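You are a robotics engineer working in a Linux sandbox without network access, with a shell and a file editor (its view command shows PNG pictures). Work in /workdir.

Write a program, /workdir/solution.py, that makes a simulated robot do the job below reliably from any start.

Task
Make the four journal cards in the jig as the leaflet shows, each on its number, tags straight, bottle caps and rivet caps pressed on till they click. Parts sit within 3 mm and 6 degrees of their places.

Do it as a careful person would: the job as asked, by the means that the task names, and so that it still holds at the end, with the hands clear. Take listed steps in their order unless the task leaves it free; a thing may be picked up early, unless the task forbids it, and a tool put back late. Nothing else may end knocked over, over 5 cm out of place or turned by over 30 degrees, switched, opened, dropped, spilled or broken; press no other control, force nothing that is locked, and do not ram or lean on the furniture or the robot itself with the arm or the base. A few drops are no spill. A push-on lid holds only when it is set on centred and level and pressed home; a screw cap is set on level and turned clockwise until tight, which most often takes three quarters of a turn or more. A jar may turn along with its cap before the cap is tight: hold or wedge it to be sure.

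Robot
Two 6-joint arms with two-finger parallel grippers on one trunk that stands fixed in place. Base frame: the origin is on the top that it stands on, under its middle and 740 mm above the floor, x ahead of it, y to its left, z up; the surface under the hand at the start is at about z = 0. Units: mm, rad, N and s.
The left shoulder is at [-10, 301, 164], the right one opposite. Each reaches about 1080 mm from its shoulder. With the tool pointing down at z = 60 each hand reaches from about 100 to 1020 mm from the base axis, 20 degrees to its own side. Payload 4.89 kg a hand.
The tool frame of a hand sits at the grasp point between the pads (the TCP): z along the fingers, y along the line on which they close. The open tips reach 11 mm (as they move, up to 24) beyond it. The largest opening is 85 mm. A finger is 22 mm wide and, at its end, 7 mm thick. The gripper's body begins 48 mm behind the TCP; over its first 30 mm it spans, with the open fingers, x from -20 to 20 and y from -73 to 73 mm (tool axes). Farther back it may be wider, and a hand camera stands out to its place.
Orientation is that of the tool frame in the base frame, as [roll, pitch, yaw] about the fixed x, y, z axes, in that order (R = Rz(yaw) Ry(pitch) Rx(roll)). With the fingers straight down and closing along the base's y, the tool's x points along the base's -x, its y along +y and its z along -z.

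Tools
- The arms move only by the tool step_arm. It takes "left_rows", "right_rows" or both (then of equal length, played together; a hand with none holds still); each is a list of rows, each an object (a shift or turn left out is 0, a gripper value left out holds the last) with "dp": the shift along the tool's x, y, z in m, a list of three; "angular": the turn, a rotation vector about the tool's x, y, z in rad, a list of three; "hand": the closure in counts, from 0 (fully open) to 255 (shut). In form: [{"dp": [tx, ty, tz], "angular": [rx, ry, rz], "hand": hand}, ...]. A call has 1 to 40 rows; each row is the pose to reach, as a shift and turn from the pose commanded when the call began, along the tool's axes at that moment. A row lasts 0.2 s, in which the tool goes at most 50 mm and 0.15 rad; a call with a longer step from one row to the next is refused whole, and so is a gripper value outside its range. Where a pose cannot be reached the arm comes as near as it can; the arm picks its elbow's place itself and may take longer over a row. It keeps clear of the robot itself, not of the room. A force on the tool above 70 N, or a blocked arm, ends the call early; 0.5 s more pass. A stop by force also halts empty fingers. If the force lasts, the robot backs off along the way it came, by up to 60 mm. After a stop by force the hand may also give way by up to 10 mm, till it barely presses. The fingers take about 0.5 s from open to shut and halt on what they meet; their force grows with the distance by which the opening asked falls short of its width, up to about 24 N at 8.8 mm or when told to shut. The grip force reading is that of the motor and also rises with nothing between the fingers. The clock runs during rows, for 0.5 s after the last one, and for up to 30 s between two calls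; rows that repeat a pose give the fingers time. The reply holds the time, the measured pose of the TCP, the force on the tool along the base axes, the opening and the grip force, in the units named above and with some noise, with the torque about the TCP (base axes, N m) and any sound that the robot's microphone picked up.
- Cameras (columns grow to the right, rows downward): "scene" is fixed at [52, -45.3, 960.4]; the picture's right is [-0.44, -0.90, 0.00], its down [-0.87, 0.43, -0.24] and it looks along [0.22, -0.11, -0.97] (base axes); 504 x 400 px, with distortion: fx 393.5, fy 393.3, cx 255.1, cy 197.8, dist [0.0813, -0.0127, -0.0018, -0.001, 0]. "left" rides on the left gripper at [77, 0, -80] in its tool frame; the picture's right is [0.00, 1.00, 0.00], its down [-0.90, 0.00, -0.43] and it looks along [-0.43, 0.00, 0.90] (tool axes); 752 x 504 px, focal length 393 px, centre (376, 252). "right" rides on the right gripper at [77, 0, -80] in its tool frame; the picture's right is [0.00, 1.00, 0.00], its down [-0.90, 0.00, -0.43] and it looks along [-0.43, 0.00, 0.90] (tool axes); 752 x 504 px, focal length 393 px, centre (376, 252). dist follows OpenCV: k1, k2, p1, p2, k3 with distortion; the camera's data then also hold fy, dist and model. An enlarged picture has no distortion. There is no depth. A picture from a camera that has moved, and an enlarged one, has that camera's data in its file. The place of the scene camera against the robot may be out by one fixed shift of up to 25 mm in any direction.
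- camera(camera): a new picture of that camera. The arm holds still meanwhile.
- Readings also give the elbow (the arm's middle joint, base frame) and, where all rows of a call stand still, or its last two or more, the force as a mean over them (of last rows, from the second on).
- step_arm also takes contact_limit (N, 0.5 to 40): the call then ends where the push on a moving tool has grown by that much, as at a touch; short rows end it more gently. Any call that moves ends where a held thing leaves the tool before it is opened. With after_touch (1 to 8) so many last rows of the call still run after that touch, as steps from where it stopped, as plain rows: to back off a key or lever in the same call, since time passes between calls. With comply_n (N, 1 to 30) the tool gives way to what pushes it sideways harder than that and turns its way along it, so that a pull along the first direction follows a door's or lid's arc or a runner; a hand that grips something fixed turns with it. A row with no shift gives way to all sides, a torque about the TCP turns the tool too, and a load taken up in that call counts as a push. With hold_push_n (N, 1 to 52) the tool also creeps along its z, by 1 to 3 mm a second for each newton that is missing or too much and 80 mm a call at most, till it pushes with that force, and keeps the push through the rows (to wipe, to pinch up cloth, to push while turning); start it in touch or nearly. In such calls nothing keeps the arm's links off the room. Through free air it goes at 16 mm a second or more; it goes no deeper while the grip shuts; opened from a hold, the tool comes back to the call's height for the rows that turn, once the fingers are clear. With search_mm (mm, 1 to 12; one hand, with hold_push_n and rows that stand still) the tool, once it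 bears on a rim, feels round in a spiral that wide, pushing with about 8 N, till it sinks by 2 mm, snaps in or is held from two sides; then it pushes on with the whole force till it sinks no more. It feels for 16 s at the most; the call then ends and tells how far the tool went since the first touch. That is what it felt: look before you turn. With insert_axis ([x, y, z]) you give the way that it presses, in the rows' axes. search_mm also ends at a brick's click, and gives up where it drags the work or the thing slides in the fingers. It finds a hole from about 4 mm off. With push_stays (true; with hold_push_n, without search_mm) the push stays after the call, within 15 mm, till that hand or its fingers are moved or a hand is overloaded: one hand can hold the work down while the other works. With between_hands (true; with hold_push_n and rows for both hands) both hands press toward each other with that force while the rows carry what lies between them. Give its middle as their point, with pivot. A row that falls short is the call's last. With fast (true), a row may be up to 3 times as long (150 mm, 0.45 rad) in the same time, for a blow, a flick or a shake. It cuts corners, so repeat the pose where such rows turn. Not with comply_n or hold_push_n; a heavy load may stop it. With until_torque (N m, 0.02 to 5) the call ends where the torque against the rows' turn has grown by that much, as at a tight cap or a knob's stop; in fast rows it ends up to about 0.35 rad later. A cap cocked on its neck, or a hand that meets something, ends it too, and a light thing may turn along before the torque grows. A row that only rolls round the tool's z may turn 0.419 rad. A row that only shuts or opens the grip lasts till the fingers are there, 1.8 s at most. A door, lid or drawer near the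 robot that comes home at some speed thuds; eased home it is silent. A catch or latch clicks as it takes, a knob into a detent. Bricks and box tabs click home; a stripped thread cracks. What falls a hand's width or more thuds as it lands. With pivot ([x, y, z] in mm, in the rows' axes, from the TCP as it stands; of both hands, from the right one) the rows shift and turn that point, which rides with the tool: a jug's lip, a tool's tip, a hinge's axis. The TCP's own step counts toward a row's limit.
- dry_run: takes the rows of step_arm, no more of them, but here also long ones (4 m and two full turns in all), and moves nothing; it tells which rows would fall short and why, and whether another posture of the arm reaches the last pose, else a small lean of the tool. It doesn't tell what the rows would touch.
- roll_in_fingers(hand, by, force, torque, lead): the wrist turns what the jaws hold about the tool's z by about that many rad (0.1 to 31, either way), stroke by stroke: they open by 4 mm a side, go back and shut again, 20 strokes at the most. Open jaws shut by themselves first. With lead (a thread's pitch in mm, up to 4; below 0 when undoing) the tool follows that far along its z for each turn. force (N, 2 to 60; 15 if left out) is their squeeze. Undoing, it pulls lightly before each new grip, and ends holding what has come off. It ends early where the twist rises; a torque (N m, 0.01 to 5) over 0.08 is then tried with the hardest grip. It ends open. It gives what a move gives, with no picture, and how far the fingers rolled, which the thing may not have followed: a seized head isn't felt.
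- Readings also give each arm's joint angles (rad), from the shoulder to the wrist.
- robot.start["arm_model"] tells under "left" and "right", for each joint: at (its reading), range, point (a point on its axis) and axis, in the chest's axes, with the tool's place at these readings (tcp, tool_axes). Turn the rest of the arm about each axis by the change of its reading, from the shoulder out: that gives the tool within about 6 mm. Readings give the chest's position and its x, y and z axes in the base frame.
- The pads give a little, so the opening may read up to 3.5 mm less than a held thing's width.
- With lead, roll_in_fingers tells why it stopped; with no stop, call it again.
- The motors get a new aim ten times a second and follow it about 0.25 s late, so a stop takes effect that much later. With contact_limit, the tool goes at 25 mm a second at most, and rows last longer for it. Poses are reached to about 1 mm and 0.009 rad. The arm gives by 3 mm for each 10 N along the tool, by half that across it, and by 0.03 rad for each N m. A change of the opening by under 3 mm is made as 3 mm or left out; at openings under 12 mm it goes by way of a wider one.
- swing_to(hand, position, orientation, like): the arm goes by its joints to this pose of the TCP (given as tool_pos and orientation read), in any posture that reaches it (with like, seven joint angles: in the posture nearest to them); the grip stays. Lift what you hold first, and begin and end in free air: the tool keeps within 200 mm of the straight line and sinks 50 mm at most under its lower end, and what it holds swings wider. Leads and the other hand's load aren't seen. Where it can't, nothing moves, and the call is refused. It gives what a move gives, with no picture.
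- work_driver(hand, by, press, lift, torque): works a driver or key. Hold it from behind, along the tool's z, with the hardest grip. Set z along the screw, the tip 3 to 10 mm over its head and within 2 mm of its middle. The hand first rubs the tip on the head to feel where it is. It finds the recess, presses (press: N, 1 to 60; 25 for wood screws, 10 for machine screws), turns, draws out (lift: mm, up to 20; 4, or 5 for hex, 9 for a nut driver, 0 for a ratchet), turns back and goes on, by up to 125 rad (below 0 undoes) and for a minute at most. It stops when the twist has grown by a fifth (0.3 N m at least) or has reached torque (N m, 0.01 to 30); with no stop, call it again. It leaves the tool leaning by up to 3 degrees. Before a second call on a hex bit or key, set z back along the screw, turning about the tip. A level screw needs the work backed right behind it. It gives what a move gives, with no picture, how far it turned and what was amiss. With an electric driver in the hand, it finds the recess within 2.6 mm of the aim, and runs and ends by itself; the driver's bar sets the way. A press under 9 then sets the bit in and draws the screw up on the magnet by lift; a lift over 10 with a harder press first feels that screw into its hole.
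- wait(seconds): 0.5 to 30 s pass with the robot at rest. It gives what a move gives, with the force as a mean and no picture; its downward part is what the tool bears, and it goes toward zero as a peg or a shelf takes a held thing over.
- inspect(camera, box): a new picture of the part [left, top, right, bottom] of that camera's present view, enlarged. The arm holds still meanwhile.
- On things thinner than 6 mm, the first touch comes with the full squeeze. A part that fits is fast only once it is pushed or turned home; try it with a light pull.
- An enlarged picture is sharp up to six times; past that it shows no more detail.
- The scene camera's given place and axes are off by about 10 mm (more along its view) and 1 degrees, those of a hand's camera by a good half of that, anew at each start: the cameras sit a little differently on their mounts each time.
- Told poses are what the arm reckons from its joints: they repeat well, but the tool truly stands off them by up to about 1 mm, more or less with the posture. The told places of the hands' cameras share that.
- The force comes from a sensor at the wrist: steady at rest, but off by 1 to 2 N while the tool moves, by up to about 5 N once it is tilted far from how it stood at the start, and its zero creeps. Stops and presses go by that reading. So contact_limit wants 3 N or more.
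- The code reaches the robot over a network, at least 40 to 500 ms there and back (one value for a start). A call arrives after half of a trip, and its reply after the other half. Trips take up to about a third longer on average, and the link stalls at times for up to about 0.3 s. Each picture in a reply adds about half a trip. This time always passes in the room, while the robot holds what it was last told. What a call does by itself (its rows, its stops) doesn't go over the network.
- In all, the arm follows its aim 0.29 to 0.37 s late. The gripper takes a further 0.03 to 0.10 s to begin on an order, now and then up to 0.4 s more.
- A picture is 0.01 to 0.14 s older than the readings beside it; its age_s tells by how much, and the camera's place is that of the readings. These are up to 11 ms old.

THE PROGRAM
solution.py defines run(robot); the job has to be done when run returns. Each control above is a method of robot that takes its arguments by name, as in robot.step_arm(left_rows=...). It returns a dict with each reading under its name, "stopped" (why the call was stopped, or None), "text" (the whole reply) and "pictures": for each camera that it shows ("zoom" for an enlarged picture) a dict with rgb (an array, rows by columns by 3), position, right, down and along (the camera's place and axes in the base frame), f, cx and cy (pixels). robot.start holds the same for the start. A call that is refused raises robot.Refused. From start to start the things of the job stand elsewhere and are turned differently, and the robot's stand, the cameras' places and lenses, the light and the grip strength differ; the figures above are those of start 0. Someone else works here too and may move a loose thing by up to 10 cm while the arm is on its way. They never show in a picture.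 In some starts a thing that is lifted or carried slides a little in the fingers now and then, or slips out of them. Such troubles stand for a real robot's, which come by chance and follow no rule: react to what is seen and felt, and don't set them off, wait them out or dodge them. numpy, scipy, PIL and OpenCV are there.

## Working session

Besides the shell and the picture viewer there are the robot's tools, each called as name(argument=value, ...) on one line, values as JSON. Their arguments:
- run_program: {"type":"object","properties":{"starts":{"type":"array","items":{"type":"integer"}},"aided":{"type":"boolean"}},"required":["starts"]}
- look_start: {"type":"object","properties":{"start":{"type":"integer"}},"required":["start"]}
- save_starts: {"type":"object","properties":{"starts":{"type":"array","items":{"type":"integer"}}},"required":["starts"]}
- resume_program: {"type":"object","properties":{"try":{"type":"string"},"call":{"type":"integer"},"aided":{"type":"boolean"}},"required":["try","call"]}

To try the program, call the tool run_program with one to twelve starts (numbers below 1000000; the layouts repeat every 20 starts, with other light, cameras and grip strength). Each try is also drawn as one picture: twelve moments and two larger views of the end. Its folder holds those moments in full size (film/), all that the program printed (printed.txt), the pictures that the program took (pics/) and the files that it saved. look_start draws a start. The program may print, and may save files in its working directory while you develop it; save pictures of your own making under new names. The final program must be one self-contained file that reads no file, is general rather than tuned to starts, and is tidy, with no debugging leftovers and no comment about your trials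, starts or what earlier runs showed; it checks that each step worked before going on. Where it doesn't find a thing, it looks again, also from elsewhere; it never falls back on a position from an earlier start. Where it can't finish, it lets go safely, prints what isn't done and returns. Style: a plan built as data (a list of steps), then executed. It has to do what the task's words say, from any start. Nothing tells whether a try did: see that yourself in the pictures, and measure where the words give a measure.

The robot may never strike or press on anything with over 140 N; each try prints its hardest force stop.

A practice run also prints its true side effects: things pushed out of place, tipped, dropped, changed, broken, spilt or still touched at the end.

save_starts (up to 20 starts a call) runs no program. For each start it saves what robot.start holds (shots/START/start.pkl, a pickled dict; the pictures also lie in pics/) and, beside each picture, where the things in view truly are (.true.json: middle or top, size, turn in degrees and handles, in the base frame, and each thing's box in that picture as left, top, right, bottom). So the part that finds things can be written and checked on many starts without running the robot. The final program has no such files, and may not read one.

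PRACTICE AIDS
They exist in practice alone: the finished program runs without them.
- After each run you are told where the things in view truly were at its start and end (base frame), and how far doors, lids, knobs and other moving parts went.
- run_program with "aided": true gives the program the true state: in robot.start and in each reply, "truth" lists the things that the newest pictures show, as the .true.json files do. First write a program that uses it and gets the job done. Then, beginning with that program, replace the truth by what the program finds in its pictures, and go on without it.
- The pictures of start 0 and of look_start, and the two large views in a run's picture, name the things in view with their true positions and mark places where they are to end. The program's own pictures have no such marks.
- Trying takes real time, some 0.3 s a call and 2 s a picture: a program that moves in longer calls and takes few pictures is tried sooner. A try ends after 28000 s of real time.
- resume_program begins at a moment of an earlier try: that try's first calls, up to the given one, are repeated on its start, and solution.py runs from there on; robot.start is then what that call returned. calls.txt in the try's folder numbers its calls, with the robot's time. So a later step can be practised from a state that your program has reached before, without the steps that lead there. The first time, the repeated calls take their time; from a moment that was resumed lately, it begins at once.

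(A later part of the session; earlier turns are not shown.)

```bash
cd /workdir && cat src/hh_plan.py src/i_work.py
```

```text
# ---------------------------------------------------------------- choosing hand and hold

@dataclass
class Place:
    """Somewhere to set a part down."""
    pose: Pose
    cost: float = 0.0
    room: float = 0.0       # for the fingertips below it
    loose: float = 0.0      # how far above it the part comes to rest
    drop: float = 7.0       # from how high the part may be let go


@dataclass
class Grasp:
    cost: float
    hand: Hand = None
    hold: Hold = None
    goal: Pose = None       # the part's pose in the frame of its seat; None if it is laid down on the way


class Planner:
    """Finds the ways in which the arms can get at the parts."""

    def __init__(self, cell):
        self.cell = cell
        self.tried = []
        self.blocked = []

    def strain(self, hand, tools, gaps, without):
        """The cost of working in each of these poses; infinite where the arm does not fit."""
        obstacles = self.cell.obstacles(hand, self.cell.near(tools[0].p, 260, without))
        room = np.full((2, len(tools)), np.inf)
        for gap, share in [(gap, 0) for gap in gaps] + [(gaps[0], 0.4), (gaps[0], 1)]:
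            open_yet = np.flatnonzero((room[0] > 1) & (room[1] > -4))
            if len(open_yet):
                poses = [tools[k].shifted(2 * UP + share * (hovering(tools[k]).p - tools[k].p)) for k in open_yet]
                room[:, open_yet] = np.minimum(room[:, open_yet], hand.clearance(poses, gap, obstacles))
        fingers, rest = room
        cost = 3 * np.maximum(0, 2 - fingers) + np.maximum(0, 24 - rest) / 8 + 2 * np.maximum(0, -rest)
        return np.where((fingers > 1) & (rest > -4), cost + (hand is not self.cell.active) / 2, np.inf)

    def setting(self, hand, part, hold, place):
        """The tool poses that set a held part down at a place, one for each spin, and their costs."""
        way = HANDLING[part.kind]
        down = part.kind.stance(hold.after) @ spun(-hold.spin) @ hold.tool
        lift = max(place.loose, tips_below(down, way.width, -place.room))
        tools = [place.pose @ spin @ down.shifted(lift * UP) for spin in way.spins]
        costs = self.strain(hand, tools, (way.width + RELEASE,), part) + (np.inf if lift > place.drop else place.cost)
        if hold.after == np.pi / 2:
            costs = costs + np.roll(costs, len(costs) // 2)
        return tools, costs

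    def best(self, part, places, limit, direct):
        """The cheapest grasp, under a limit, that gets a part to one of these places."""
        way, best = HANDLING[part.kind], Grasp(limit)
        spins, weight = way.spins, 2 if direct else 1
        for hold in HOLDS[part.kind]:
            if weight * hold.cost + min(place.cost for place in places) >= best.cost:
                break
            if abs(hold.before - part.pose.tilt) > np.pi / 4 or direct and hold.before:
                continue
            picks = [part.pose @ spin @ hold.tool for spin in spins]
            repeats = np.array([sum(np.dot(tool.apart(other), [1, 30]) < 12 for other in self.tried) for tool in picks])
            for hand in (hand for hand in self.cell.hands if hand.aligned):
                picking = weight * hold.cost + 1.5 * repeats + self.strain(hand, picks, (way.width + way.play, way.width), part)
                for place in places:
                    if picking.min() + place.cost >= best.cost:
                        break
                    puts, putting = self.setting(hand, part, hold, place)
                    first, last = (np.nan_to_num([hand.arm.joints(tool)[5] for tool in tools]) for tools in (picks, puts))
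                    costs = ((picking + 0.1 * np.abs(first - hand.angles[5]))[:, None] + putting
                             + 0.1 * np.abs(first[:, None] - last) - 0.5 * np.eye(len(spins)))
                    i, j = np.unravel_index(costs.argmin(), costs.shape)
                    if costs[i, j] < best.cost:
                        best = Grasp(costs[i, j], hand, replace(hold, tool=spins[i] @ hold.tool, spin=spins[i].yaw),
                                     spins[j] @ spins[i].inverse() if direct else None)
        return best

    def direct(self, part, seat, limit):
        way = HANDLING[part.kind]
        return self.best(part, [Place(seat, 0, 7 * (part.kind is CARD), way.loose, way.engaged - 1.2)], limit, True)

    def spots(self, part, seat):
        """Free places from which a part could go on to its seat, the best first."""
        cell, kind = self.cell, part.kind
        spots = [Place(pose @ spun(angle), room=7) for other, pose in cell.stands if other is kind
                 for angle in ((0,) if kind.round else (0, np.pi))]
        grid = [Pose.flat(x, seat.p[1] + y, 0, -np.pi / 2) for x in range(150, 490, 20) for y in range(-240, 300, 30)]
        others = Obstacles([*cell.tall, *cell.solids(part)[1:]], (np.array([hand.arm.base for hand in cell.hands]), 170))
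        room = others.distance(np.array([pose.p + 4 * UP for pose in grid])) - kind.radius
        for pose in sorted(itertools.compress(grid, room > 22), key=lambda pose: np.linalg.norm(pose.p - seat.p)):
            if all(np.linalg.norm(pose.p - spot.pose.p) > 90 for spot in spots if not spot.room):
                spots.append(Place(pose))
        taken = [(thing.pose.p, thing.kind.radius) for thing in cell.loose if thing is not part]
        taken += [(point, 0) for point in self.blocked]
        spots = [spot for spot in spots
                 if all(np.hypot(*(spot.pose.p - point)[:2]) > min(radius, 25) + min(kind.radius, 25) + 5 for point, radius in taken)]
        for spot in spots:
            spot.cost = self.direct(Thing(kind, spot.pose), seat, 6 if kind is RIVET else 30).cost
        return sorted(spots, key=lambda spot: spot.cost)

    def choose(self, part, seat):
        """The grasp that takes a part to its seat or, if that is awkward, to a spot on the way."""
        penalty = 5 if part.kind is RIVET else 12
        grasp = self.direct(part, seat, penalty + 6)
        if grasp.hand is None:
            spots = self.spots(part, seat)
            relay = self.best(part, spots, np.inf, False) if spots else Grasp(np.inf)
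            grasp = self.direct(part, seat, relay.cost + penalty)
            grasp = grasp if grasp.hand else relay
        if grasp.hand is None:
            self.cell.loose.sort(key=lambda other: other is not part)
            part.rough = True
            raise Trouble(f'neither hand can get at the {part}')
        return grasp

    def landing(self, hand, seat):
        """The tool pose in which the held part is best laid down."""
        options = [option for spot in self.spots(hand.load, seat)
                   for option in zip(*self.setting(hand, hand.load, hand.hold, spot)) if np.isfinite(option[1])]
        if not options:
            raise Trouble(f'there is no free spot for the {hand.load}')
        return min(options, key=lambda option: option[1] + 0.3 * hand.effort(option[0]))[0]

    def presser(self, part, seat):
        """The hand and the pose in which its shut fingertips rest on a cap that is home."""
        options = []
        for hand, lean in itertools.product(self.cell.hands, (0, 6, -6, 12, -12)):
            axes = [pointing(heading * DEG, lean * DEG) for heading in range(0, 360, 15)]
            tools = [Pose(seat @ [0, 0, part.kind.height] - tip_reach(0) * R[:, 2], R) for R in axes]
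            options += [(cost + abs(lean) + 0.3 * hand.effort(tool), hand, tool)
                        for cost, tool in zip(self.strain(hand, tools, (0,), part), tools) if np.isfinite(cost)]
        if not options:
            raise Trouble(f'neither hand can press the {part}')
        return min(options, key=lambda option: option[0])[1:]


# ---------------------------------------------------------------- the steps

RELEASE = 7.0
NUDGES = [(0, 0), (0, 0), (0.8, 0), (-0.8, 0), (0, 0.8), (0, -0.8)]
PRESS_FORCES = (20, 28, 36)
ROUNDS = 14


@dataclass
class Step:
    """Put a part on the card with this number, or a card into its pocket."""
    kind: Kind
    number: int
    place: Pose             # in the frame of the card or pocket
    after: Kind = None      # what has to be on that card already
    label: object = None

    def __str__(self):
        return f'card {self.number}' if self.kind is CARD else f'{self.kind.name} on card {self.number}'


class Fitter:
    """Carries out steps in a surveyed cell."""

    def __init__(self, cell):
        self.cell, self.planner = cell, Planner(cell)
        self.last_seen = {}

    def base(self, step):
        return self.cell.pockets[step.number] if step.kind is CARD else self.cell.placed[CARD, step.number]

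    def seat(self, step):
        return self.base(step).pose @ step.place

    def perform(self, step):
        """Do a step, trying again after mishaps; gives None or the reason why it is not done."""
        if step.after and (step.after, step.number) not in self.cell.placed:
            return f'the {step.after.name} under it is missing'
        self.planner.tried, reason = [], 'it could not be brought into a good hold'
        for _ in range(ROUNDS):
            try:
                if (step.kind, step.number) not in self.cell.placed:
                    grasp = self.take(step)
                    if grasp.goal is None:
                        self.lay_down(grasp.hand, step)
                        continue
                    self.put(grasp.hand, step, grasp.goal)
                return self.press(step) if HANDLING[step.kind].loose else None
            except Missing as trouble:
                return str(trouble)
            except Trouble as trouble:
                reason = str(trouble)
                self.free_hand(step)
        return reason

    def free_hand(self, step):
        """After a mishap: lay a held part down, note where a dropped one fell, and lift the fingers."""
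        hand = self.cell.active
        for _ in range(3):
            with suppress(Trouble):
                if hand.load:
                    hand.check_grip()
                    self.lay_down(hand, step)
        if hand.load:
            part = self.let_go(hand)
            self.last_seen[part.kind] = part.pose.p
            self.cell.phantoms = []
        with suppress(Trouble):
            hand.rise()

    # ---- taking

    def find(self, step):
        matches = [part for part in self.cell.loose if part.kind is step.kind and part.label == step.label]
        if matches and step.kind not in self.last_seen:
            return matches[-1]
        try:
            return self.cell.search(step.kind, step.label, self.last_seen.pop(step.kind, self.seat(step).p))
        except Missing:
            if not matches:
                raise
            return matches[-1]

    def lose(self, part):
        self.cell.loose = [other for other in self.cell.loose if other is not part]
        self.last_seen[part.kind] = part.pose.p
        self.cell.phantoms.append(part.pose.p)
        raise Trouble(f'the {part} is not where it was')

    def approach(self, step, part):
        """Hover over a part, ready to take it, and see exactly how it lies; gives the grasp."""
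        cell, way = self.cell, HANDLING[part.kind]
        if part.rough and not cell.examine(part):
            self.lose(part)
        for _ in range(3):
            before, grasp = part.pose, self.planner.choose(part, self.seat(step))
            shots = cell.view_twice(grasp.hand, part, part.pose @ grasp.hold.tool, way.width + way.play)
            if not cell.locate(part, shots) or part.label != step.label:
                self.lose(part)
            if np.dot(part.pose.apart(before), [1, 30]) < 4:
                return grasp
        raise Trouble(f'the {part} looks different each time')

    def take(self, step):
        """Pick up the part for a step; gives the grasp."""
        part, way = self.find(step), HANDLING[step.kind]
        grasp, opening = self.approach(step, part), way.width + way.play
        hand, tool = grasp.hand, part.pose @ grasp.hold.tool
        self.planner.tried.append(tool)
        above = tool.shifted(3 * UP)
        hand.settle(above.shifted(-(part.kind.height + 3) * tool.R[:, 2]))
        if hand.feel([above, tool.shifted(-4 * UP) if grasp.hold.grounded else tool], 4):
            if hand.pose.p[2] - tool.p[2] > 2.2:
                raise Trouble(f'the fingers met something on their way to the {part}')
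            hand.play([hand.aim.shifted((tip_reach(way.width) - tip_reach(opening) - 0.4) * UP)] * 2)
        hand.grip(way.width - way.squeeze)
        if not -3 < hand.gap - way.width < 2:
            hand.grip(opening)
            raise Trouble(f'the fingers did not close squarely on the {part}')
        self.cell.loose.remove(part)
        hand.load, hand.hold = part, replace(grasp.hold, tool=part.pose.inverse() @ hand.pose)
        hand.rise()
        return grasp

    # ---- putting

    def gauge(self, hand, shot):
        """Measure how the part sits in the fingers."""
        part = hand.load
        part.pose = expected = hand.carried
        share = fit(part, [shot], LEVEL, 2)
        if share < 0.55 or abs((part.pose.p - expected.p) @ hand.pose.R[:, 0]) > 0.9:
            level, part.pose = (share, part.pose), expected
            share, part.pose = max(level, (fit(part, [shot], LOOSE, 5), part.pose), key=lambda trial: trial[0])
        if share > 0.4:
            hand.hold.tool = part.pose.inverse() @ hand.pose
        if share < 0.4 or part.pose.tilt > 9 * DEG:
            raise Trouble(f'the {part} sits askew in the fingers')

    def lower(self, hand, tool, lead, beyond=1.5):
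        """Come straight down on a pose till something is felt; gives the height above it at the end."""
        hand.settle(tool.shifted((lead + 3) * UP))
        hand.feel([tool.shifted(-beyond * UP)], 4.5, 0.8)
        return hand.pose.p[2] - tool.p[2]

    def let_go(self, hand):
        part, hand.load = hand.load, None
        part.pose = hand.carried
        hand.grip(HANDLING[part.kind].width + RELEASE)
        return part

    def lay_down(self, hand, step):
        """Set the held part down on a free spot, to be taken afresh."""
        tool = self.planner.landing(hand, self.seat(step))
        self.cell.travel(hand, hovering(tool))
        if self.lower(hand, tool, 12, 6) > 10:
            self.planner.blocked.append(tool.p)
            raise Trouble(f'there is no room to lay the {hand.load} down')
        part = self.let_go(hand)
        part.rough = True
        self.cell.loose.append(part)
        hand.rise()

    def put(self, hand, step, goal):
        cell, way, base = self.cell, HANDLING[step.kind], self.base(step)
        shots = cell.view_twice(hand, base, self.seat(step) @ goal @ hand.hold.tool)
        if cell.pin_down(base, shots) < 0.25:
            raise Trouble(f'the {base} cannot be made out')
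        shot = shots[-1]
        for offset in NUDGES:
            self.gauge(hand, shot)
            held = hand.carried
            hold = hand.hold.tool if step.kind is CARD else Pose.flat(*held.p, held.yaw).inverse() @ hand.pose
            tool = (self.seat(step) @ goal @ hold).shifted([*offset, 0])
            hand.heard = ''
            if self.lower(hand, tool, way.lead) < way.engaged:
                break
            hand.rise()
            shot = hand.shoot(frame(hand.load, hand.carried))
        else:
            raise Trouble(f'the {hand.load} does not go down into its place')
        part = cell.placed[step.kind, step.number] = self.let_go(hand)
        part.pose = (self.seat(step) @ goal).shifted(way.loose * UP)
        self.confirm(hand, step)

    def seated(self, step, part):
        off = self.seat(step).inverse() @ part.pose
        yaw = 0 if part.kind.round else off.yaw
        return (np.hypot(*off.p[:2]) < 1.8 and abs(off.p[2] - HANDLING[part.kind].loose / 2) < 2.2
                and abs(yaw) < 4 * DEG and off.tilt < 6 * DEG)

    def confirm(self, hand, step):
        """Look at a part that has just been let go; if it is off its seat, it counts as loose again."""
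        cell, part = self.cell, self.cell.placed[step.kind, step.number]
        hand.rise()
        if fit(part, [hand.shoot(frame(part))], LEVEL, 2, cell.cover(part)) > 0.55 and self.seated(step, part):
            return
        found = cell.examine(part)
        if found and self.seated(step, part):
            return
        del cell.placed[step.kind, step.number]
        if not found:
            self.lose(part)
        cell.loose.append(part)
        raise Trouble(f'the {part} did not settle in its place')

    def press(self, step):
        """Press a cap home with the shut fingertips; gives None once it has clicked."""
        cell, part = self.cell, self.cell.placed[step.kind, step.number]
        clicked = 'snap' in cell.active.heard
        hand, tool = self.planner.presser(part, self.seat(step))
        for force in PRESS_FORCES:
            hand.heard = ''
            cell.travel(hand, hovering(tool), 0)
            hand.settle(tool.shifted(5 * UP), 0.8)
            hand.feel([tool.shifted(-(3 + force / 2) * UP)], force)
            hand.rise()
            if clicked or 'snap' in hand.heard:
                part.pose = Pose(self.seat(step).p, part.pose.R)
                return None
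        return 'it did not click'


NUMBERS = (8, 5, 3, 9)
COLOURS = ('yellow', 'white', 'orange', 'pink')
PLAN = [
    *(Step(CARD, n, Pose.flat(0, 0, POCKET.height), label=n) for n in NUMBERS),
    *(Step(DAISY, n, Pose.flat(*DAISY_POST, 3), CARD, colour) for n, colour in zip(NUMBERS, COLOURS)),
    *(Step(CAP, n, Pose.flat(*DAISY_POST, 6), DAISY) for n in NUMBERS),
    *(Step(TAG, n, Pose.flat(TAG_POST[0] - TAG_HOLE, TAG_POST[1], 3), CARD) for n in NUMBERS),
    *(Step(RIVET, n, Pose.flat(*TAG_POST, 6), TAG) for n in NUMBERS)]


def run(robot):
    cell = Cell(robot)
    try:
        cell.survey()
    except Trouble as trouble:
        print(f'Not done: no card is made, because {trouble}.')
        return
    fitter = Fitter(cell)
    faults = [(step, fitter.perform(step)) for step in PLAN]
    with suppress(Trouble):
        cell.park(cell.active)
    for step, fault in faults:
        if fault:
            print(f'Not done: {step} ({fault}).')
    if not any(fault for _, fault in faults):
        print('All four cards are made.')
```

```bash
cd /workdir && cat dev/dbg.py dev/off.py dev/v.py dev/ed.py dev/t_plan.py dev/t_hard.py dev/x_head.py dev/x1.py xb.sh
```

```text
import pickle, time, traceback, sys
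_run = run
def run(robot):
    np.set_printoptions(precision=2, suppress=True, linewidth=200)
    log = open('log.txt', 'w'); G = globals(); state = dict(n=0, t=0, cell=None, truth=None); shots = []; known = {}
    def say(*a): print(f"[{state['n']} {state['t']:.0f}s]", *a, file=log, flush=True)
    def fmt(P): return f'{P.p} yaw {P.yaw/DEG:.1f} tilt {np.arccos(np.clip(P.R[2, 2], -1, 1))/DEG:.1f}'
    def tfmt(t): return f"{t['name']} {t['centre']} yaw {t['yaw']} tilt {t.get('tilt')}"
    def truth_near(p, name=''):
        ts = [t for t in state['truth'] or [] if 'centre' in t and name.split()[0] in t['name']]
        return ' TRUE ' + tfmt(min(ts, key=lambda t: np.linalg.norm(t['centre'] - p))) if ts else ''
    class Spy:
        start, Refused = robot.start, robot.Refused
        def step_arm(s, **k):
            r = robot.step_arm(**k); state['n'] += 1; state['t'] = r['time_s']
            if r['stopped'] and 'as much as was asked' not in r['stopped']: say('   STOP', r['stopped'][:200])
            if r.get('heard'): say('   heard', r['heard'])
            for l in r['text'].split('\n'):
                if 'out of reach' in l: say('   ', l[:220])
            return r
        def inspect(s, **k):
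            state['n'] += 1; r = robot.inspect(**k); state['truth'] = r.get('truth'); return r
        def __getattr__(s, name):
            def call(**k):
                state['n'] += 1; return getattr(robot, name)(**k)
            return call
    def wrapm(owner, name, after=None, before=None):
        if owner is not None and not hasattr(owner, name): return
        old = G[name] if owner is None else getattr(owner, name)
        def new(*a, **k):
            b = before(*a, **k) if before else None
            r = old(*a, **k)
            if after: after(r, b, *a, **k)
            return r
        G.__setitem__(name, new) if owner is None else setattr(owner, name, new)
    def init(s, *a):
        Exception.__init__(s, *a); h = state['cell'].active; say('!! TROUBLE', type(s).__name__, *a, '| gap', h.gap, 'at', h.pose.p); state['troubles'] = state.get('troubles', 0) + 1
    Trouble.__init__ = init
    def keep(s, b, h, *a):
        s.index = len(shots)
        shots.append(dict(rgb=None, told=(s.told.p, s.told.R), f=s.focal, middle=s.middle, side=h.side, gap=h.gap, tool=(h.pose.p, h.pose.R),
                          load=h.load and (h.load.kind.name, h.carried.p, h.carried.R), n=state['n'], truth=state['truth']))
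    wrapm(Hand, 'shoot', keep)
    fits = []
    def onfit(r, b, t, sh, slack, *a):
        state['fit'] = r; fits.append((t.kind.name, [s.index for s in sh], slack, t.pose.p, t.pose.R, r, sys._getframe(2).f_code.co_name))
    wrapm(None, 'fit', onfit)
    def dump(name):
        c = state['cell']
        pickle.dump(dict(shots=shots, fits=fits, cal={h.side: (h.correction.p, h.correction.R, h.white) for h in c.hands}, tiles=c.tiles, ntall=len(c.tall),
                         things=[(t.kind.name, t.pose.p, t.pose.R, t.label) for t in c.loose + list(c.pockets.values()) + list(c.placed.values())],
                         solids=[(s.pose.p, s.pose.R, s.size, s.round) for s in c.tall + c.low]), open(name, 'wb'))
    wrapm(Cell, '__init__', lambda r, b, c, *a: state.update(cell=c))
    wrapm(Cell, 'align', lambda r, b, c, h, j, o: say('align', h.side, h.aligned, h.correction.p, rotvec(h.correction.R)*1000, fmt(j.pose)))
    wrapm(Cell, 'survey', lambda r, b, c: (dump('survey.pkl'), say('survey', [sum(p.kind is k for p in c.loose) for k in HANDLING], [p.pose.p[:2].round().tolist() for p in c.loose if p.kind is RIVET])))
    wrapm(Cell, 'search', lambda r, b, *a: say('  search found', r, fmt(r.pose), truth_near(r.pose.p, r.kind.name), 'shot', len(shots)-1))
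    wrapm(Cell, 'locate', lambda r, b, c, p, s: say('  locate', r, p, fmt(p.pose), 'was', b.p, 'shares', [round(float(f[5]), 2) for f in fits[b.k:]][:6], 'shots', [x.index for x in s], truth_near(p.pose.p, p.kind.name)),
          lambda c, p, s: (lambda P: (setattr(P, 'k', len(fits)), P)[1])(Pose(p.pose.p, p.pose.R)))
    wrapm(Fitter, 'perform', lambda r, b, f, s: r and say('== FAILED', s, r), lambda f, s: say('==', s))
    def chosen(g, b, pl, part, seat):
        t = part.pose @ g.hold.tool
        say('  choose', g.hand.side, f"cost {g.cost:.1f} lean {180-t.tilt/DEG:.0f} cam {'up' if t.R[2,0]>0 else 'down'} yaw {t.yaw/DEG:.0f} depth {-tips_below(t, HANDLING[part.kind].width, part.pose.p[2]):.1f}",
            'grounded' * g.hold.grounded, 'direct' if g.goal else f'RELAY {g.hold.before/DEG:.0f}>{g.hold.after/DEG:.0f}', part.pose.p, f'cpu {time.process_time()-b:.1f}')
    wrapm(Planner, 'choose', chosen, lambda *a: time.process_time())
    wrapm(Planner, 'landing', lambda r, b, pl, h, s: say('  landing', fmt(r @ h.hold.tool.inverse())))
    wrapm(Fitter, 'take', lambda r, b, *a: say('  taken gap', r.hand.gap))
    wrapm(Cell, 'pin_down', lambda r, b, c, t, s: say('  base', t, fmt(t.pose), 'moved', t.pose.p - b.p, 'share', round(float(r), 2), 'shots', [x.index for x in s]), lambda c, t, s: t.pose)
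    wrapm(Cell, 'find_back_wall', lambda r, b, c: say('back wall', c.tall[len(MAST)+2].pose.p[0] - c.tall[len(MAST)+2].size[0]/2, 'side', c.tall[len(MAST)].pose @ [-200, 0, 0], 'leaflet', c.tall[len(MAST)+1].pose @ [-LEAFLET_LENGTH/2, 0, 10], 'shot', len(shots)-1))
    def gauged(r, b, f, h, shot):
        say('  gauge d_tool', h.pose.R.T @ (h.carried.p - b.p), 'rot', h.pose.R.T @ rotvec(h.carried.R @ b.R.T)/DEG, 'shares', [round(float(x[5]), 2) for x in fits[b.k:]], 'shot', shot.index, 'carried', fmt(h.carried), truth_near(h.carried.p, h.load.kind.name))
    wrapm(Fitter, 'gauge', gauged, lambda f, h, s: (lambda P: (setattr(P, 'k', len(fits)), P)[1])(h.carried))
    wrapm(Hand, 'settle', lambda r, b, h, t, *a: state.update(settled=(h.pose.p - t.p, state['n'] - b)), lambda *a: state['n'])
    wrapm(Hand, 'feel', lambda r, b, h, t, lim, *a: say('  feel', lim, r, 'settled', *state['settled'], 'end', h.pose.p - t[-1].p, 'z', h.pose.p[2], 'F', h.force))
    wrapm(Fitter, 'seated', lambda r, b, f, s, p: say('  seated', r, fmt(f.seat(s).inverse() @ p.pose), 'share', round(float(state['fit']), 2), 'shot', len(shots)-1, truth_near(p.pose.p, p.kind.name)))
    t = time.time()
    try:
        _run(Spy())
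        if 'truth' in robot.start:
            c = state['cell']; c.viewpoints = []; mid = np.mean([p.pose.p for p in c.pockets.values()], axis=0)
            s = c.look(mid, np.array([90, 110]), 330); c.park(c.active)
            for x in state['truth']:
                if 'centre' in x and np.abs(x['centre'] - mid)[:2].max() < 125: say('END', tfmt(x), x['foot_top_z'])
    except Exception: say(traceback.format_exc()); raise
    finally:
        dump('state.pkl')
        print('troubles', state.get('troubles', 0), 'real', round(time.time()-t))
import glob, json, pickle, sys, time
exec(''.join(open(f).read() for f in sorted(glob.glob('/workdir/src/*.py'))))
np.set_printoptions(precision=2, suppress=True, linewidth=200)
class FakeRobot:
    def __init__(s, k=0): s.start = pickle.load(open(f'/workdir/shots/{k%40}/start.pkl', 'rb'))
def loadshot(name, gap=85, hand=None, correction=None):
    name = name.replace('.png', '')
    j = json.load(open(name+'.json')); j['rgb'] = cv2.imread(name+'.png')[..., ::-1]
    hand = hand or Hand(FakeRobot(), 'left'); hand.gap = gap
    if correction is not None: hand.correction = correction
    s = Shot(j, hand, []); s.blockers = hand.blockers(s.told @ CAMERA_MOUNT.inverse()); return s
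def canvas(shot, k=1, gamma=1.0):
    im = (255*(shot.rgb[..., ::-1]/255)**gamma).astype(np.uint8)
    return cv2.resize(im, None, fx=k, fy=k, interpolation=cv2.INTER_CUBIC)
def dots(im, shot, P, col=(0, 255, 0), k=1, r=1):
    for u, v in (shot.project(np.reshape(P, (-1, 3)))+.5)*k-.5: cv2.circle(im, (int(round(u)), int(round(v))), r, col, -1)
def draw(im, shot, thing, col=(0, 255, 0), k=1, r=0):
    P = thing.pose @ shot.outline(thing.kind, thing.pose)[:, :3]; ok = shot.shows(P)
    dots(im, shot, P[ok], col, k, r); dots(im, shot, P[~ok], (0, 0, 255), k, r)
def sheet(ims, cols, out='/workdir/tmp/a.png', w=None):
    if w: ims = [cv2.resize(i, (w, w*i.shape[0]//i.shape[1]), interpolation=cv2.INTER_AREA) for i in ims]
    while len(ims) % cols: ims.append(ims[0]*0)
    cv2.imwrite(out, np.vstack([np.hstack(ims[i:i+cols]) for i in range(0, len(ims), cols)]))
CAL0 = nudge(np.array([-0.61, -1.56, -8.94, 0.00336, 0.00439, 0.00723]))
def loadstate(run, only=None):
    st = pickle.load(open(f'/workdir/runs/{run}/state.pkl', 'rb'))
    hands = {s: Hand(FakeRobot(int(run.split('start')[1])), s) for s in ('left', 'right')}
    for s, h in hands.items(): h.correction = Pose(*st['cal'][s][:2]); h.white = st['cal'][s][2]; h.gap = 85
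    shots = []
    files = sorted(glob.glob(f'/workdir/runs/{run}/pics/*_zoom.png'), key=lambda f: int(f.split('/')[-1].split('_')[0]))
    st['files'] = files
    for k, d in enumerate(st['shots']):
        if only is not None and k not in only: shots.append(None); continue
        if d['rgb'] is None: d['rgb'] = cv2.imread(files[k])[..., ::-1]
        p, R = d['told']; h = hands[d['side']]; h.gap = d.get('gap', 85)
        s = Shot(dict(rgb=d['rgb'], position=p, right=R[:, 0], down=R[:, 1], along=R[:, 2], f=d['f'], cx=d['middle'][0]+.5, cy=d['middle'][1]+.5), h, [])
        s.blockers = h.blockers(s.told @ CAMERA_MOUNT.inverse()); shots.append(s)
    return st, hands, shots
def drawsolid(im, s, so, col=(255, 0, 255), k=1):
    p, R, size, _ = so; P = Pose(p, R); h = np.array(size, float)/2
    if max(size) > 1000: return
    c = loop([(h[0], h[1]), (-h[0], h[1]), (-h[0], -h[1]), (h[0], -h[1])], size[2], 4)[:, :3]
    dots(im, s, P @ c, col, k, 0)
KINDS = {k.name: k for k in (CARD, TAG, DAISY, CAP, RIVET, POCKET)}
def loadcell(k, path=None):
    st = pickle.load(open(path or f"/workdir/runs/{'019' if k < 12 else '020'}_start{k}/survey.pkl", 'rb'))
    cell = Cell(FakeRobot(k))
    solids = [Solid(Pose(p, R), size, r) for p, R, size, r in st['solids']]
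    cell.tall, cell.low, cell.tiles = solids[:st['ntall']], solids[st['ntall']:], st['tiles']
    if path is None: cell.tall = (list(MAST) if isinstance(MAST, (list, tuple)) else [MAST]) + cell.tall[1:]
    if path is None: cell.tall[-1].pose.p[1] += 80
    for n, p, R, label in st['things']:
        t = Thing(KINDS[n], Pose(p, R), label)
        if n == 'rivet cap' and path is None: t.pose.p[2] = max(s.pose.p[2]+s.size[2] for s in cell.low if s.size[0] > 100 and (np.abs(s.pose.inverse() @ p)[:2] < np.array(s.size[:2])/2).all())
        if n == 'pocket': cell.pockets[label] = t
        else: cell.loose.append(t)
    for h in cell.hands:
        h.aligned = True; h.aim = h.pose = h.home; h.angles = h.arm.joints(h.home)
    return cell
def show(g, part):
    if g.hand is None: return None
    t = part.pose @ g.hold.tool
    return f"{g.cost:.1f} {g.hand.side} lean {180-t.tilt/DEG:.0f} cam {'up' if t.R[2,0]>0 else 'down'} yaw {t.yaw/DEG:.0f} grip {purchase(HANDLING[part.kind], g.hold.tool) if part.kind is RIVET else 0:.1f} depth {-tips_below(t, HANDLING[part.kind].width, part.pose.p[2]):.1f} {'direct' if g.goal else 'RELAY %d>%d' % (g.hold.before/DEG, g.hold.after/DEG)}"
def fixcell(cell, k):
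    l = cell.tall[len(MAST)+1]; l.size = (l.size[0], 424, l.size[2])
    b = cell.tall[len(MAST)+2]; b.pose.p[0] = 726 + b.size[0]/2
    for p in cell.loose:
        if HANDLING[p.kind].stand: cell.stands.append((p.kind, p.pose))
    for kk, x, y in ((4,273,-435),(13,287,-638),(15,225,-402),(17,244,-420),(19,249,-427)):
        cell.loose = [p for p in cell.loose if not (kk == k and p.kind is RIVET and np.hypot(p.pose.p[0]-x, p.pose.p[1]-y) < 5)]
    if k == 15: cell.loose.append(Thing(RIVET, Pose.flat(612,-435,0)))
    for p in cell.loose:
        if k == 7 and np.hypot(p.pose.p[0]-445, p.pose.p[1]+522) < 5: p.pose.p[1] = -525
        for kk, x, y in ((2,431,-503),(19,511,-418)):
            if kk == k and np.hypot(p.pose.p[0]-x, p.pose.p[1]-y) < 5: p.pose = p.pose @ RIVET.stance(np.pi)
# view shots: v.py RUN idx,idx,... [cols]
exec(open('/workdir/dev/off.py').read())
run = sys.argv[1]; idx = [int(i) for i in sys.argv[2].split(',')]
st, hands, shots = loadstate(run, idx)
ims = []
for i in idx:
    s = shots[i]; im = canvas(s).copy()
    if len(sys.argv) <= 4:
        last = {}
        for name, sh, slack, p, R, r, who in st['fits']:
            if i in sh and name in KINDS and (name not in last or who in ('rest',) or r > last[name][2]): last[name] = (p, R, r)
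        for name, (p, R, r) in last.items(): draw(im, s, Thing(KINDS[name], Pose(p, R)))
    cv2.putText(im, str(i), (8, 28), 0, 0.9, (0, 255, 255), 2); ims.append(im)
sheet(ims, int(sys.argv[3]) if len(sys.argv) > 3 else 2, w=600 if len(idx) > 2 else None)
def sub(path, old, new):
    path='/workdir/'+path; s=open(path).read(); assert old in s, (path, old); open(path,'w').write(s.replace(old,new,1))
def between(path, a, b, new):
    path='/workdir/'+path; s=open(path).read(); i=s.index(a); j=s.index(b,i) if b else len(s); open(path,'w').write(s[:i]+new+s[j:])
exec(open('/workdir/dev/off.py').read())
if __name__ == '__main__':
    for k in map(int, sys.argv[1].split(',')) if len(sys.argv) > 1 else range(20):
        cell = loadcell(k); fixcell(cell, k); f = Fitter(cell); t0 = time.time()
        out = []
        for step in PLAN:
            part = f.find(step); seat = f.seat(step)
            for _ in range(5):
                t1 = time.time()
                try: g = f.planner.choose(part, seat)
                except Trouble as e: out.append(f'   {step} {part.pose.p[:2].round()} FAIL {time.time()-t1:.1f}s'); break
                if g.cost > 8 or not g.goal or _: out.append(f"   {step} {part.pose.p[:2].round()} {show(g, part)} {time.time()-t1:.1f}s")
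                if g.goal: break
                g.hand.load, g.hand.hold = part, g.hold
                tool = f.planner.landing(g.hand, seat); g.hand.load = None
                P = tool @ g.hold.tool.inverse(); lv = P @ part.kind.stance(g.hold.after).inverse()
                if g.hold.after == np.pi/2: lv = Pose.flat(*lv.p, np.arctan2(P.R[1,2], P.R[0,2]))
                else: lv = Pose.flat(*lv.p, lv.yaw)
                if part.kind is RIVET: lv.p[2] = 0
                part.pose = lv @ part.kind.stance(g.hold.after if g.hold.after > 1 else 0)
            cell.loose.remove(part); part.pose = seat; cell.placed[step.kind, step.number] = part
            if HANDLING[step.kind].loose:
                h, t = f.planner.presser(part, seat)
                if t.tilt < np.pi - 0.01: out.append(f'   {step} press lean {180-t.tilt/DEG:.0f}')
        print(k, round(time.time()-t0, 1), flush=True); print('\n'.join(out)) if out else None
exec(open('/workdir/dev/off.py').read())
way = HANDLING[RIVET]; rng = np.random.default_rng(0)
def make(p, x):
    yaw, lean, roll, shift = x
    axes = pointing(yaw, lean) @ rot([roll, 0, 0])
    hx = turn(yaw) @ [1, 0, 0]
    corners_ = np.array([[sx*11, sy*(8.5+o), 0] for sx in (-1, 1) for sy in (-1, 1) for o in (0, 7)])
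    ray = axes[:, 2]
    tip = p + shift*hx; tip = tip + UP*(-(corners_ @ axes.T)[:, 2].min())
    tool = Pose(tip - tip_reach(13)*ray, axes)
    return tool, min(tip_reach(13) - ((p + 6.5*UP + s*6.5*np.array([*axes[:2, 1], 0]) - tool.p) @ ray) for s in (-1, 1)) if abs(shift) < 13 and purchase(way, Pose(-p) @ tool) > 0 and abs((p + 4.5*UP - tool.p) @ axes[:, 0]) < 9 else min(0, purchase(way, Pose(-p) @ tool)) - 1
def why(hand, pose, obstacles):
    q = hand.arm.joints(pose); balls = hand.arm.balls(q, 19); out = f'elbow {q[2]:.2f}'
    for name, m in list(MARGINS.items())[:3]:
        c, r = balls[name]; d = obstacles.distance(c[0]) - r; out += f' {name} {d.min()-m:.0f} {c[0][d.argmin()].round().astype(int)}'
    return out
for k, xy in eval(sys.argv[1]):
    cell = loadcell(k); fixcell(cell, k)
    side, leaf = cell.tall[len(MAST)], cell.tall[len(MAST)+1]
    part = min((p for p in cell.loose if p.kind is RIVET), key=lambda p: np.linalg.norm(p.pose.p[:2]-xy)); p = part.pose.p
    print(k, p, 'wall', side.pose @ [-200, 0, 0], 'leaflet corner', leaf.pose @ [-LEAFLET_LENGTH/2, -LEAFLET_WIDTH/2, 10])
    for h in cell.hands:
        ob = cell.obstacles(h, cell.near(p, 260, part))
        def score(X):
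            T, G = zip(*[make(p, x) for x in X])
            r = np.min([h.clearance([t.shifted(2*UP + s*(hovering(t).p-t.p)) for t in T], 19, ob) for s in (0, 0.3)], axis=0)
            return np.array(G), r
        for maxroll in (0, 0.3):
            X = np.c_[rng.uniform(-np.pi, np.pi, 3000), rng.uniform(-1.2, 1.2, 3000), rng.uniform(-maxroll, maxroll, 3000), rng.uniform(-12, 12, 3000)]
            for it in range(7):
                G, r = score(X); m = np.minimum(np.minimum((G-2)*4, (r[0]-1)*10), r[1]); o = np.argsort(-m)[:40]; B = X[o]; b = (m[o[0]], G[o[0]], r[:, o[0]])
                X = np.vstack([B, np.repeat(B, 15, 0) + rng.normal(size=(600, 4))*[.12, .06, .04, 1.5]*0.8**it]); X[:, 2] = X[:, 2].clip(-maxroll, maxroll); X[:, 1] = X[:, 1].clip(-1.3, 1.3)
            print('  ', h.side, 'roll', maxroll, 'merit %.1f grip %.1f' % b[:2], b[2], 'yaw/lean/roll', B[0, :3]/DEG, 'shift %.1f' % B[0, 3], why(h, make(p, B[0])[0].shifted(2*UP), ob), flush=True)

np.set_printoptions(precision=2, suppress=True, linewidth=200)
def setup(robot, side, start=0):
    print(list(robot.start))
    class R:
        Refused = robot.Refused
        start = {**robot.start, 'pictures': {side: robot.camera(camera=side)['pictures'][side]}}
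        def step_arm(s, **k):
            r = robot.step_arm(**k); s.last = r
            print('   ', r[f'{side}_tool_pos'], 'F', r[f'{side}_force'], 'gap', r[f'{side}_finger_gap'], r.get('heard', ''), (r['stopped'] or '')[:60]); return r
        def inspect(s, **k):
            r = robot.inspect(**k); s.last = r; return r
    rb = R(); rb.start.update({k: v for k, v in robot.wait(seconds=0.5).items() if k != 'pictures'}); return Hand(rb, side), rb
def truth(hand, name, p):
    hand.shoot(corners(np.array(p, float), 25))
    for t in hand.robot.last.get('truth', []):
        if name in t['name'] and np.linalg.norm(np.array(t['centre']) - p) < 30: print('TRUE', t['name'], t['centre'], t['yaw'], t.get('tilt'), t['foot_top_z'])
def run(robot):
    h, rb = setup(robot, 'left')
    p = [367, -226, 33]
    tool = Pose(np.array([367.2, -226.2, 60.0]), h.pose.R)
    truth(h, 'rivet', p)
    for f in (28, 38):
        h.follow(line(h.aim, tool.shifted(6*UP), 10), 0)
        print('press', f); h.feel([tool.shifted(-25*UP)], f)
        h.rise(); h.grip(30); truth(h, 'rivet', p)
    print('pull'); h.grip(21); h.settle(tool.shifted(-6*UP)); h.grip(5)
    for k in range(4): h.play([h.aim.shifted(1.2*UP)]*3)
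    h.grip(21); h.rise(); truth(h, 'rivet', p)
#!/bin/bash
cd /workdir; cat src/*.py dev/x_head.py dev/$1.py > solution.py; python -c "import solution"
```

View /workdir/start0/pics/000_left.png

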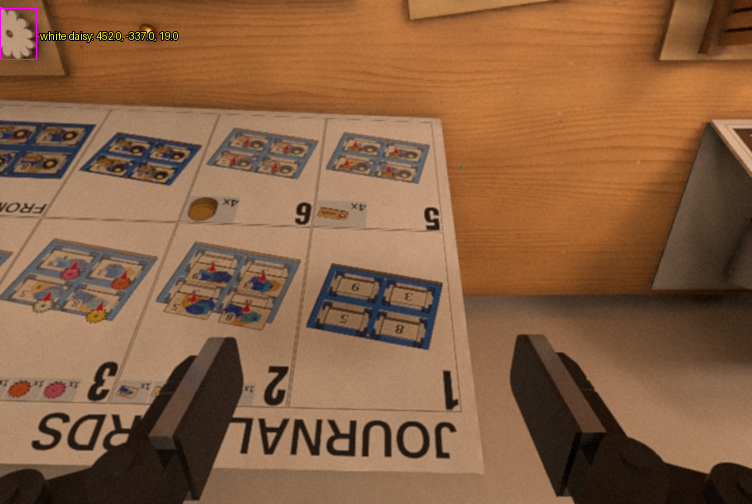

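```bash
cd /workdir && ls runs/ | tail -30 && cut -c1-230 runs/021_start0/log.txt | head -70
```

```text
019_start0
019_start1
019_start10
019_start11
019_start2
019_start3
019_start4
019_start5
019_start6
019_start7
019_start8
019_start9
020_start12
020_start13
020_start14
020_start15
020_start16
020_start17
020_start18
020_start19
021_start0
021_start10
021_start12
021_start17
021_start19
021_start2
021_start3
021_start6
022_start0
023_start0
[21 41s] align right True [ 3.99  2.72 -8.88] [-4.63 -3.88 -1.1 ] [ 334.84 -159.58   12.  ] yaw -89.9 tilt 0.0
[36 72s] align left True [-0.44 -2.5  -8.88] [0.78 4.39 6.36] [ 334.84 -159.58   12.  ] yaw -89.9 tilt 0.0
[38 79s] back wall 726.0396145711711 side [ 399.   -536.58    0.  ] leaflet [ 517.29 -171.83    0.  ] shot 15
[58 110s] survey [4, 4, 4, 4, 4] [[285.0, -446.0], [293.0, -506.0], [452.0, -228.0], [186.0, -223.0]]
[58 110s] == card 8
[58 110s]   choose left cost -0.6 lean 0 cam down yaw -83 depth -3.5  direct [284.98 145.37  17.  ] cpu 0.0
[62 128s]   locate True card 8 [284.84 145.64  17.  ] yaw -83.3 tilt 0.0 was [284.98 145.37  17.  ] shares [0.91, 0.91, 0.9] shots [26, 27]  TRUE number eight card [284.0, 146.0, 23.0] yaw -83.0 tilt 0
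[67 136s]   feel 4 False settled [-0.34 -0.14  0.22] 4 end [ 0.16 -0.14 -0.08] z 33.1 F [0.5 0.2 0.2]
[69 139s]   taken gap 56.0
[73 144s]   base pocket 8 [ 382.07 -105.28   12.  ] yaw -90.1 tilt 0.0 moved [ 1.28 -0.75 -0.  ] share 0.97 shots [28, 29]
[73 144s]   gauge d_tool [-0.65 -1.38  0.  ] rot [ 0.   -0.   -0.71] shares [0.62] shot 29 carried [ 382.14 -104.35   66.  ] yaw -89.1 tilt 0.1  TRUE number eight card [381.0, -104.0, 73.0] yaw -90.0 tilt 3
[75 149s]   feel 4.5 True settled [ 0.38 -0.13 -0.4 ] 1 end [0.28 0.37 1.8 ] z 36.4 F [0.1 1.5 0.1]
[78 152s]   seated True [0.13 0.   0.  ] yaw -0.2 tilt 0.0 share 0.89 shot 30  TRUE number eight card [381.0, -104.0, 26.0] yaw -90.0 tilt 0
[78 152s] == card 5
[78 152s]   choose left cost -0.9 lean 0 cam up yaw -83 depth -3.5  direct [199.75 135.34  17.  ] cpu 0.0
[82 157s]   locate True card 5 [199.28 135.66  17.  ] yaw -83.3 tilt 0.0 was [199.75 135.34  17.  ] shares [0.86, 0.88, 0.85] shots [31, 32]  TRUE number five card [198.0, 136.0, 23.0] yaw -83.0 tilt 0
[88 166s]   feel 4 False settled [ 0.02 -0.16  0.82] 5 end [-0.18 -0.46  0.72] z 33.9 F [0.  0.3 0.2]
[90 170s]   taken gap 56.0
[94 175s]   base pocket 5 [ 381.91 -215.3    12.  ] yaw -89.9 tilt 0.0 moved [ 1.01 -0.76 -0.  ] share 0.95 shots [33, 34]
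[94 175s]   gauge d_tool [-0.29 -0.92 -0.  ] rot [ 0.    0.   -0.61] shares [0.7] shot 34 carried [ 381.11 -214.35   65.1 ] yaw -89.1 tilt 0.3  TRUE number five card [380.0, -214.0, 72.0] yaw -90.0 tilt 2
[100 185s]   feel 4.5 True settled [ 0.04 -0.58 -0.2 ] 5 end [ 0.34 -0.18  3.4 ] z 38.9 F [ 0.8  1.  -1. ]
[103 188s]   seated True [0.27 0.13 0.  ] yaw -0.4 tilt 0.0 share 0.91 shot 35  TRUE number five card [381.0, -215.0, 26.0] yaw -90.0 tilt 0
[103 188s] == card 3
[103 188s]   choose left cost -0.6 lean 0 cam down yaw 97 depth -3.5  direct [297.95  34.13  17.  ] cpu 0.0
[107 196s]   locate True card 3 [297.81  34.64  17.  ] yaw -83.3 tilt 0.0 was [297.95  34.13  17.  ] shares [0.78, 0.8, 0.81] shots [36, 37]  TRUE number three card [297.0, 35.0, 23.0] yaw -83.0 tilt 0
[109 201s]   feel 4 False settled [-0.01 -0.34  0.02] 1 end [-0.11 -0.14  0.62] z 33.8 F [0.4 0.3 0.2]
[111 204s]   taken gap 56.0
[115 209s]   base pocket 3 [ 290.11 -104.92   12.  ] yaw -90.0 tilt 0.0 moved [ 1.32 -0.3  -0.  ] share 0.71 shots [38, 39]
[115 209s]   gauge d_tool [-0.39  1.07  0.  ] rot [0.   0.   0.92] shares [0.63] shot 39 carried [ 289.46 -104.55   65.5 ] yaw -91.0 tilt 0.1  TRUE number three card [288.0, -104.0, 72.0] yaw -90.0 tilt 2
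[117 214s]   feel 4.5 False settled [-0.21 -0.12  0.6 ] 1 end [ 0.19 -0.42  1.2 ] z 36.5 F [0.5 0.1 1.6]
[120 217s]   seated True [ 0.13 -0.3   0.  ] yaw 0.2 tilt 0.0 share 0.78 shot 40  TRUE number three card [289.0, -104.0, 26.0] yaw -90.0 tilt 0
[120 217s] == card 9
[120 217s]   choose left cost -0.9 lean 0 cam down yaw 97 depth -3.5  direct [212.97  23.9   17.  ] cpu 0.0
[124 221s]   locate True card 9 [212.38  24.5   17.  ] yaw -83.3 tilt 0.0 was [212.97  23.9   17.  ] shares [0.86, 0.87, 0.82] shots [41, 42]  TRUE number nine card [211.0, 25.0, 23.0] yaw -83.0 tilt 0
[126 225s]   feel 4 False settled [-0.08  0.3   0.52] 1 end [0.02 0.2  0.42] z 33.6 F [0.6 0.2 0.5]
[128 229s]   taken gap 56.0
[132 234s]   base pocket 9 [ 290.09 -214.84   12.  ] yaw -89.9 tilt 0.0 moved [ 1.19 -0.22 -0.  ] share 0.6 shots [43, 44]
[132 234s]   gauge d_tool [-0.42  1.21 -0.  ] rot [-0.   -0.    0.71] shares [0.62] shot 44 carried [ 289.86 -215.39   66.  ] yaw -90.7 tilt 0.2  TRUE number nine card [288.0, -214.0, 72.0] yaw -90.0 tilt 3
[134 239s]   feel 4.5 True settled [ 0.19 -0.07  0.8 ] 1 end [ 0.19 -0.37  1.8 ] z 36.9 F [0.1 0.2 0.8]
[137 242s]   seated True [-0.06 -0.41 -0.  ] yaw 0.1 tilt 0.0 share 0.72 shot 45  TRUE number nine card [289.0, -214.0, 26.0] yaw -90.0 tilt 0
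[137 242s] == daisy on card 8
[137 242s]   choose left cost -0.9 lean 0 cam down yaw 75 depth -2.6  direct [ 317.35 -338.19   17.  ] cpu 0.1
[141 247s]   locate True daisy yellow [ 317.23 -337.93   17.  ] yaw -89.9 tilt 0.0 was [ 317.35 -338.19   17.  ] shares [0.93, 0.94, 0.93] shots [46, 47]  TRUE yellow daisy [316.0, -337.0, 19.0] yaw -90.0 tilt 0
[147 256s]   feel 4 False settled [-0.03 -0.57  0.09] 5 end [-0.13 -0.47 -0.71] z 36.5 F [ 0.5 -0.2  0.1]
[149 260s]   taken gap 36.7
[153 264s]   base card 8 [ 382.21 -104.9    20.  ] yaw -90.3 tilt 0.0 moved [0.13 0.51 0.  ] share 0.78 shots [48, 49]
[153 264s]   gauge d_tool [-0.37  0.9   0.  ] rot [-0.   -0.    1.39] shares [0.67] shot 49 carried [382.53 -86.54  61.9 ] yaw -91.8 tilt 0.1  TRUE yellow daisy [382.0, -86.0, 64.0] yaw -91.0 tilt 3
[157 272s]   feel 4.5 True settled [ 0.34  0.09 -0.5 ] 3 end [ 0.44 -0.01  5.  ] z 46.0 F [0.2 0.2 0.9]
[160 275s]   seated True [-0.34 -0.04 -0.  ] yaw 0.9 tilt 0.0 share 0.92 shot 50  TRUE yellow daisy [381.0, -84.0, 25.0] yaw -89.0 tilt 0
[160 275s] == daisy on card 5
[160 275s]   choose left cost -0.9 lean 0 cam down yaw 75 depth -2.6  direct [ 453.29 -338.29   17.  ] cpu 0.0
[164 279s]   locate True daisy white [ 453.46 -338.14   17.  ] yaw -90.0 tilt 0.0 was [ 453.29 -338.29   17.  ] shares [0.92, 0.93, 0.93] shots [51, 52]  TRUE white daisy [452.0, -337.0, 19.0] yaw -90.0 tilt 0
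[166 284s]   feel 4 False settled [0.04 0.24 0.39] 1 end [ 0.04  0.34 -0.01] z 37.2 F [ 0.8 -0.1  0.1]
[168 287s]   taken gap 36.7
[172 291s]   base card 5 [ 382.37 -215.07   20.  ] yaw -90.1 tilt 0.0 moved [0.33 0.5  0.  ] share 0.78 shots [53, 54]
[172 291s]   gauge d_tool [-0.2   0.95  0.  ] rot [ 0.01 -0.    1.31] shares [0.58] shot 54 carried [ 382.65 -195.31   62.  ] yaw -91.8 tilt 0.1  TRUE white daisy [382.0, -195.0, 64.0] yaw -91.0 tilt 4
[174 296s]   feel 4.5 True settled [ 0.16 -0.21  0.2 ] 1 end [ 0.36 -0.51  3.9 ] z 45.7 F [0.2 0.1 1.2]
[177 300s]   seated True [-0.1  -0.11 -0.  ] yaw 1.0 tilt 0.0 share 0.95 shot 55  TRUE white daisy [381.0, -195.0, 25.0] yaw -89.0 tilt 0
[177 300s] == daisy on card 3
[177 300s]   choose left cost -0.9 lean 0 cam down yaw 75 depth -2.6  direct [ 249.07 -337.82   17.  ] cpu 0.0
[181 304s]   locate True daisy orange [ 249.44 -337.84   17.  ] yaw -90.1 tilt 0.0 was [ 249.07 -337.82   17.  ] shares [0.92, 0.92, 0.92] shots [56, 57]  TRUE orange daisy [249.0, -337.0, 19.0] yaw -90.0 tilt 0
[183 308s]   feel 4 False settled [-0.44  0.04  0.29] 1 end [-0.24  0.34  0.39] z 37.6 F [0.2 0.1 0.5]
[185 312s]   taken gap 36.7
[189 316s]   base card 3 [ 289.7  -104.77   20.  ] yaw -89.8 tilt 0.0 moved [-0.1   0.29 -0.  ] share 0.8 shots [58, 59]
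[189 316s]   gauge d_tool [-0.38  0.49 -0.  ] rot [-0.   -0.    0.59] shares [0.74] shot 59 carried [289.92 -84.84  62.  ] yaw -90.7 tilt 0.0  TRUE orange daisy [289.0, -84.0, 64.0] yaw -90.0 tilt 2
[193 324s]   feel 4.5 True settled [-0.3   0.14  0.4 ] 3 end [-0.7   0.04  4.  ] z 46.1 F [ 0.6 -0.2  1.1]
[196 328s]   seated True [-0.15 -0.19 -0.  ] yaw 0.5 tilt 0.0 share 0.92 shot 60  TRUE orange daisy [289.0, -84.0, 25.0] yaw -89.0 tilt 0
[196 328s] == daisy on card 9
[196 328s]   choose left cost -0.9 lean 0 cam down yaw 75 depth -2.6  direct [ 385.3  -338.19   17.  ] cpu 0.0
[200 333s]   locate True daisy pink [ 385.51 -338.     17.  ] yaw -90.0 tilt 0.0 was [ 385.3  -338.19   17.  ] shares [0.92, 0.92, 0.9] shots [61, 62]  TRUE pink daisy [385.0, -337.0, 19.0] yaw -90.0 tilt 0
```

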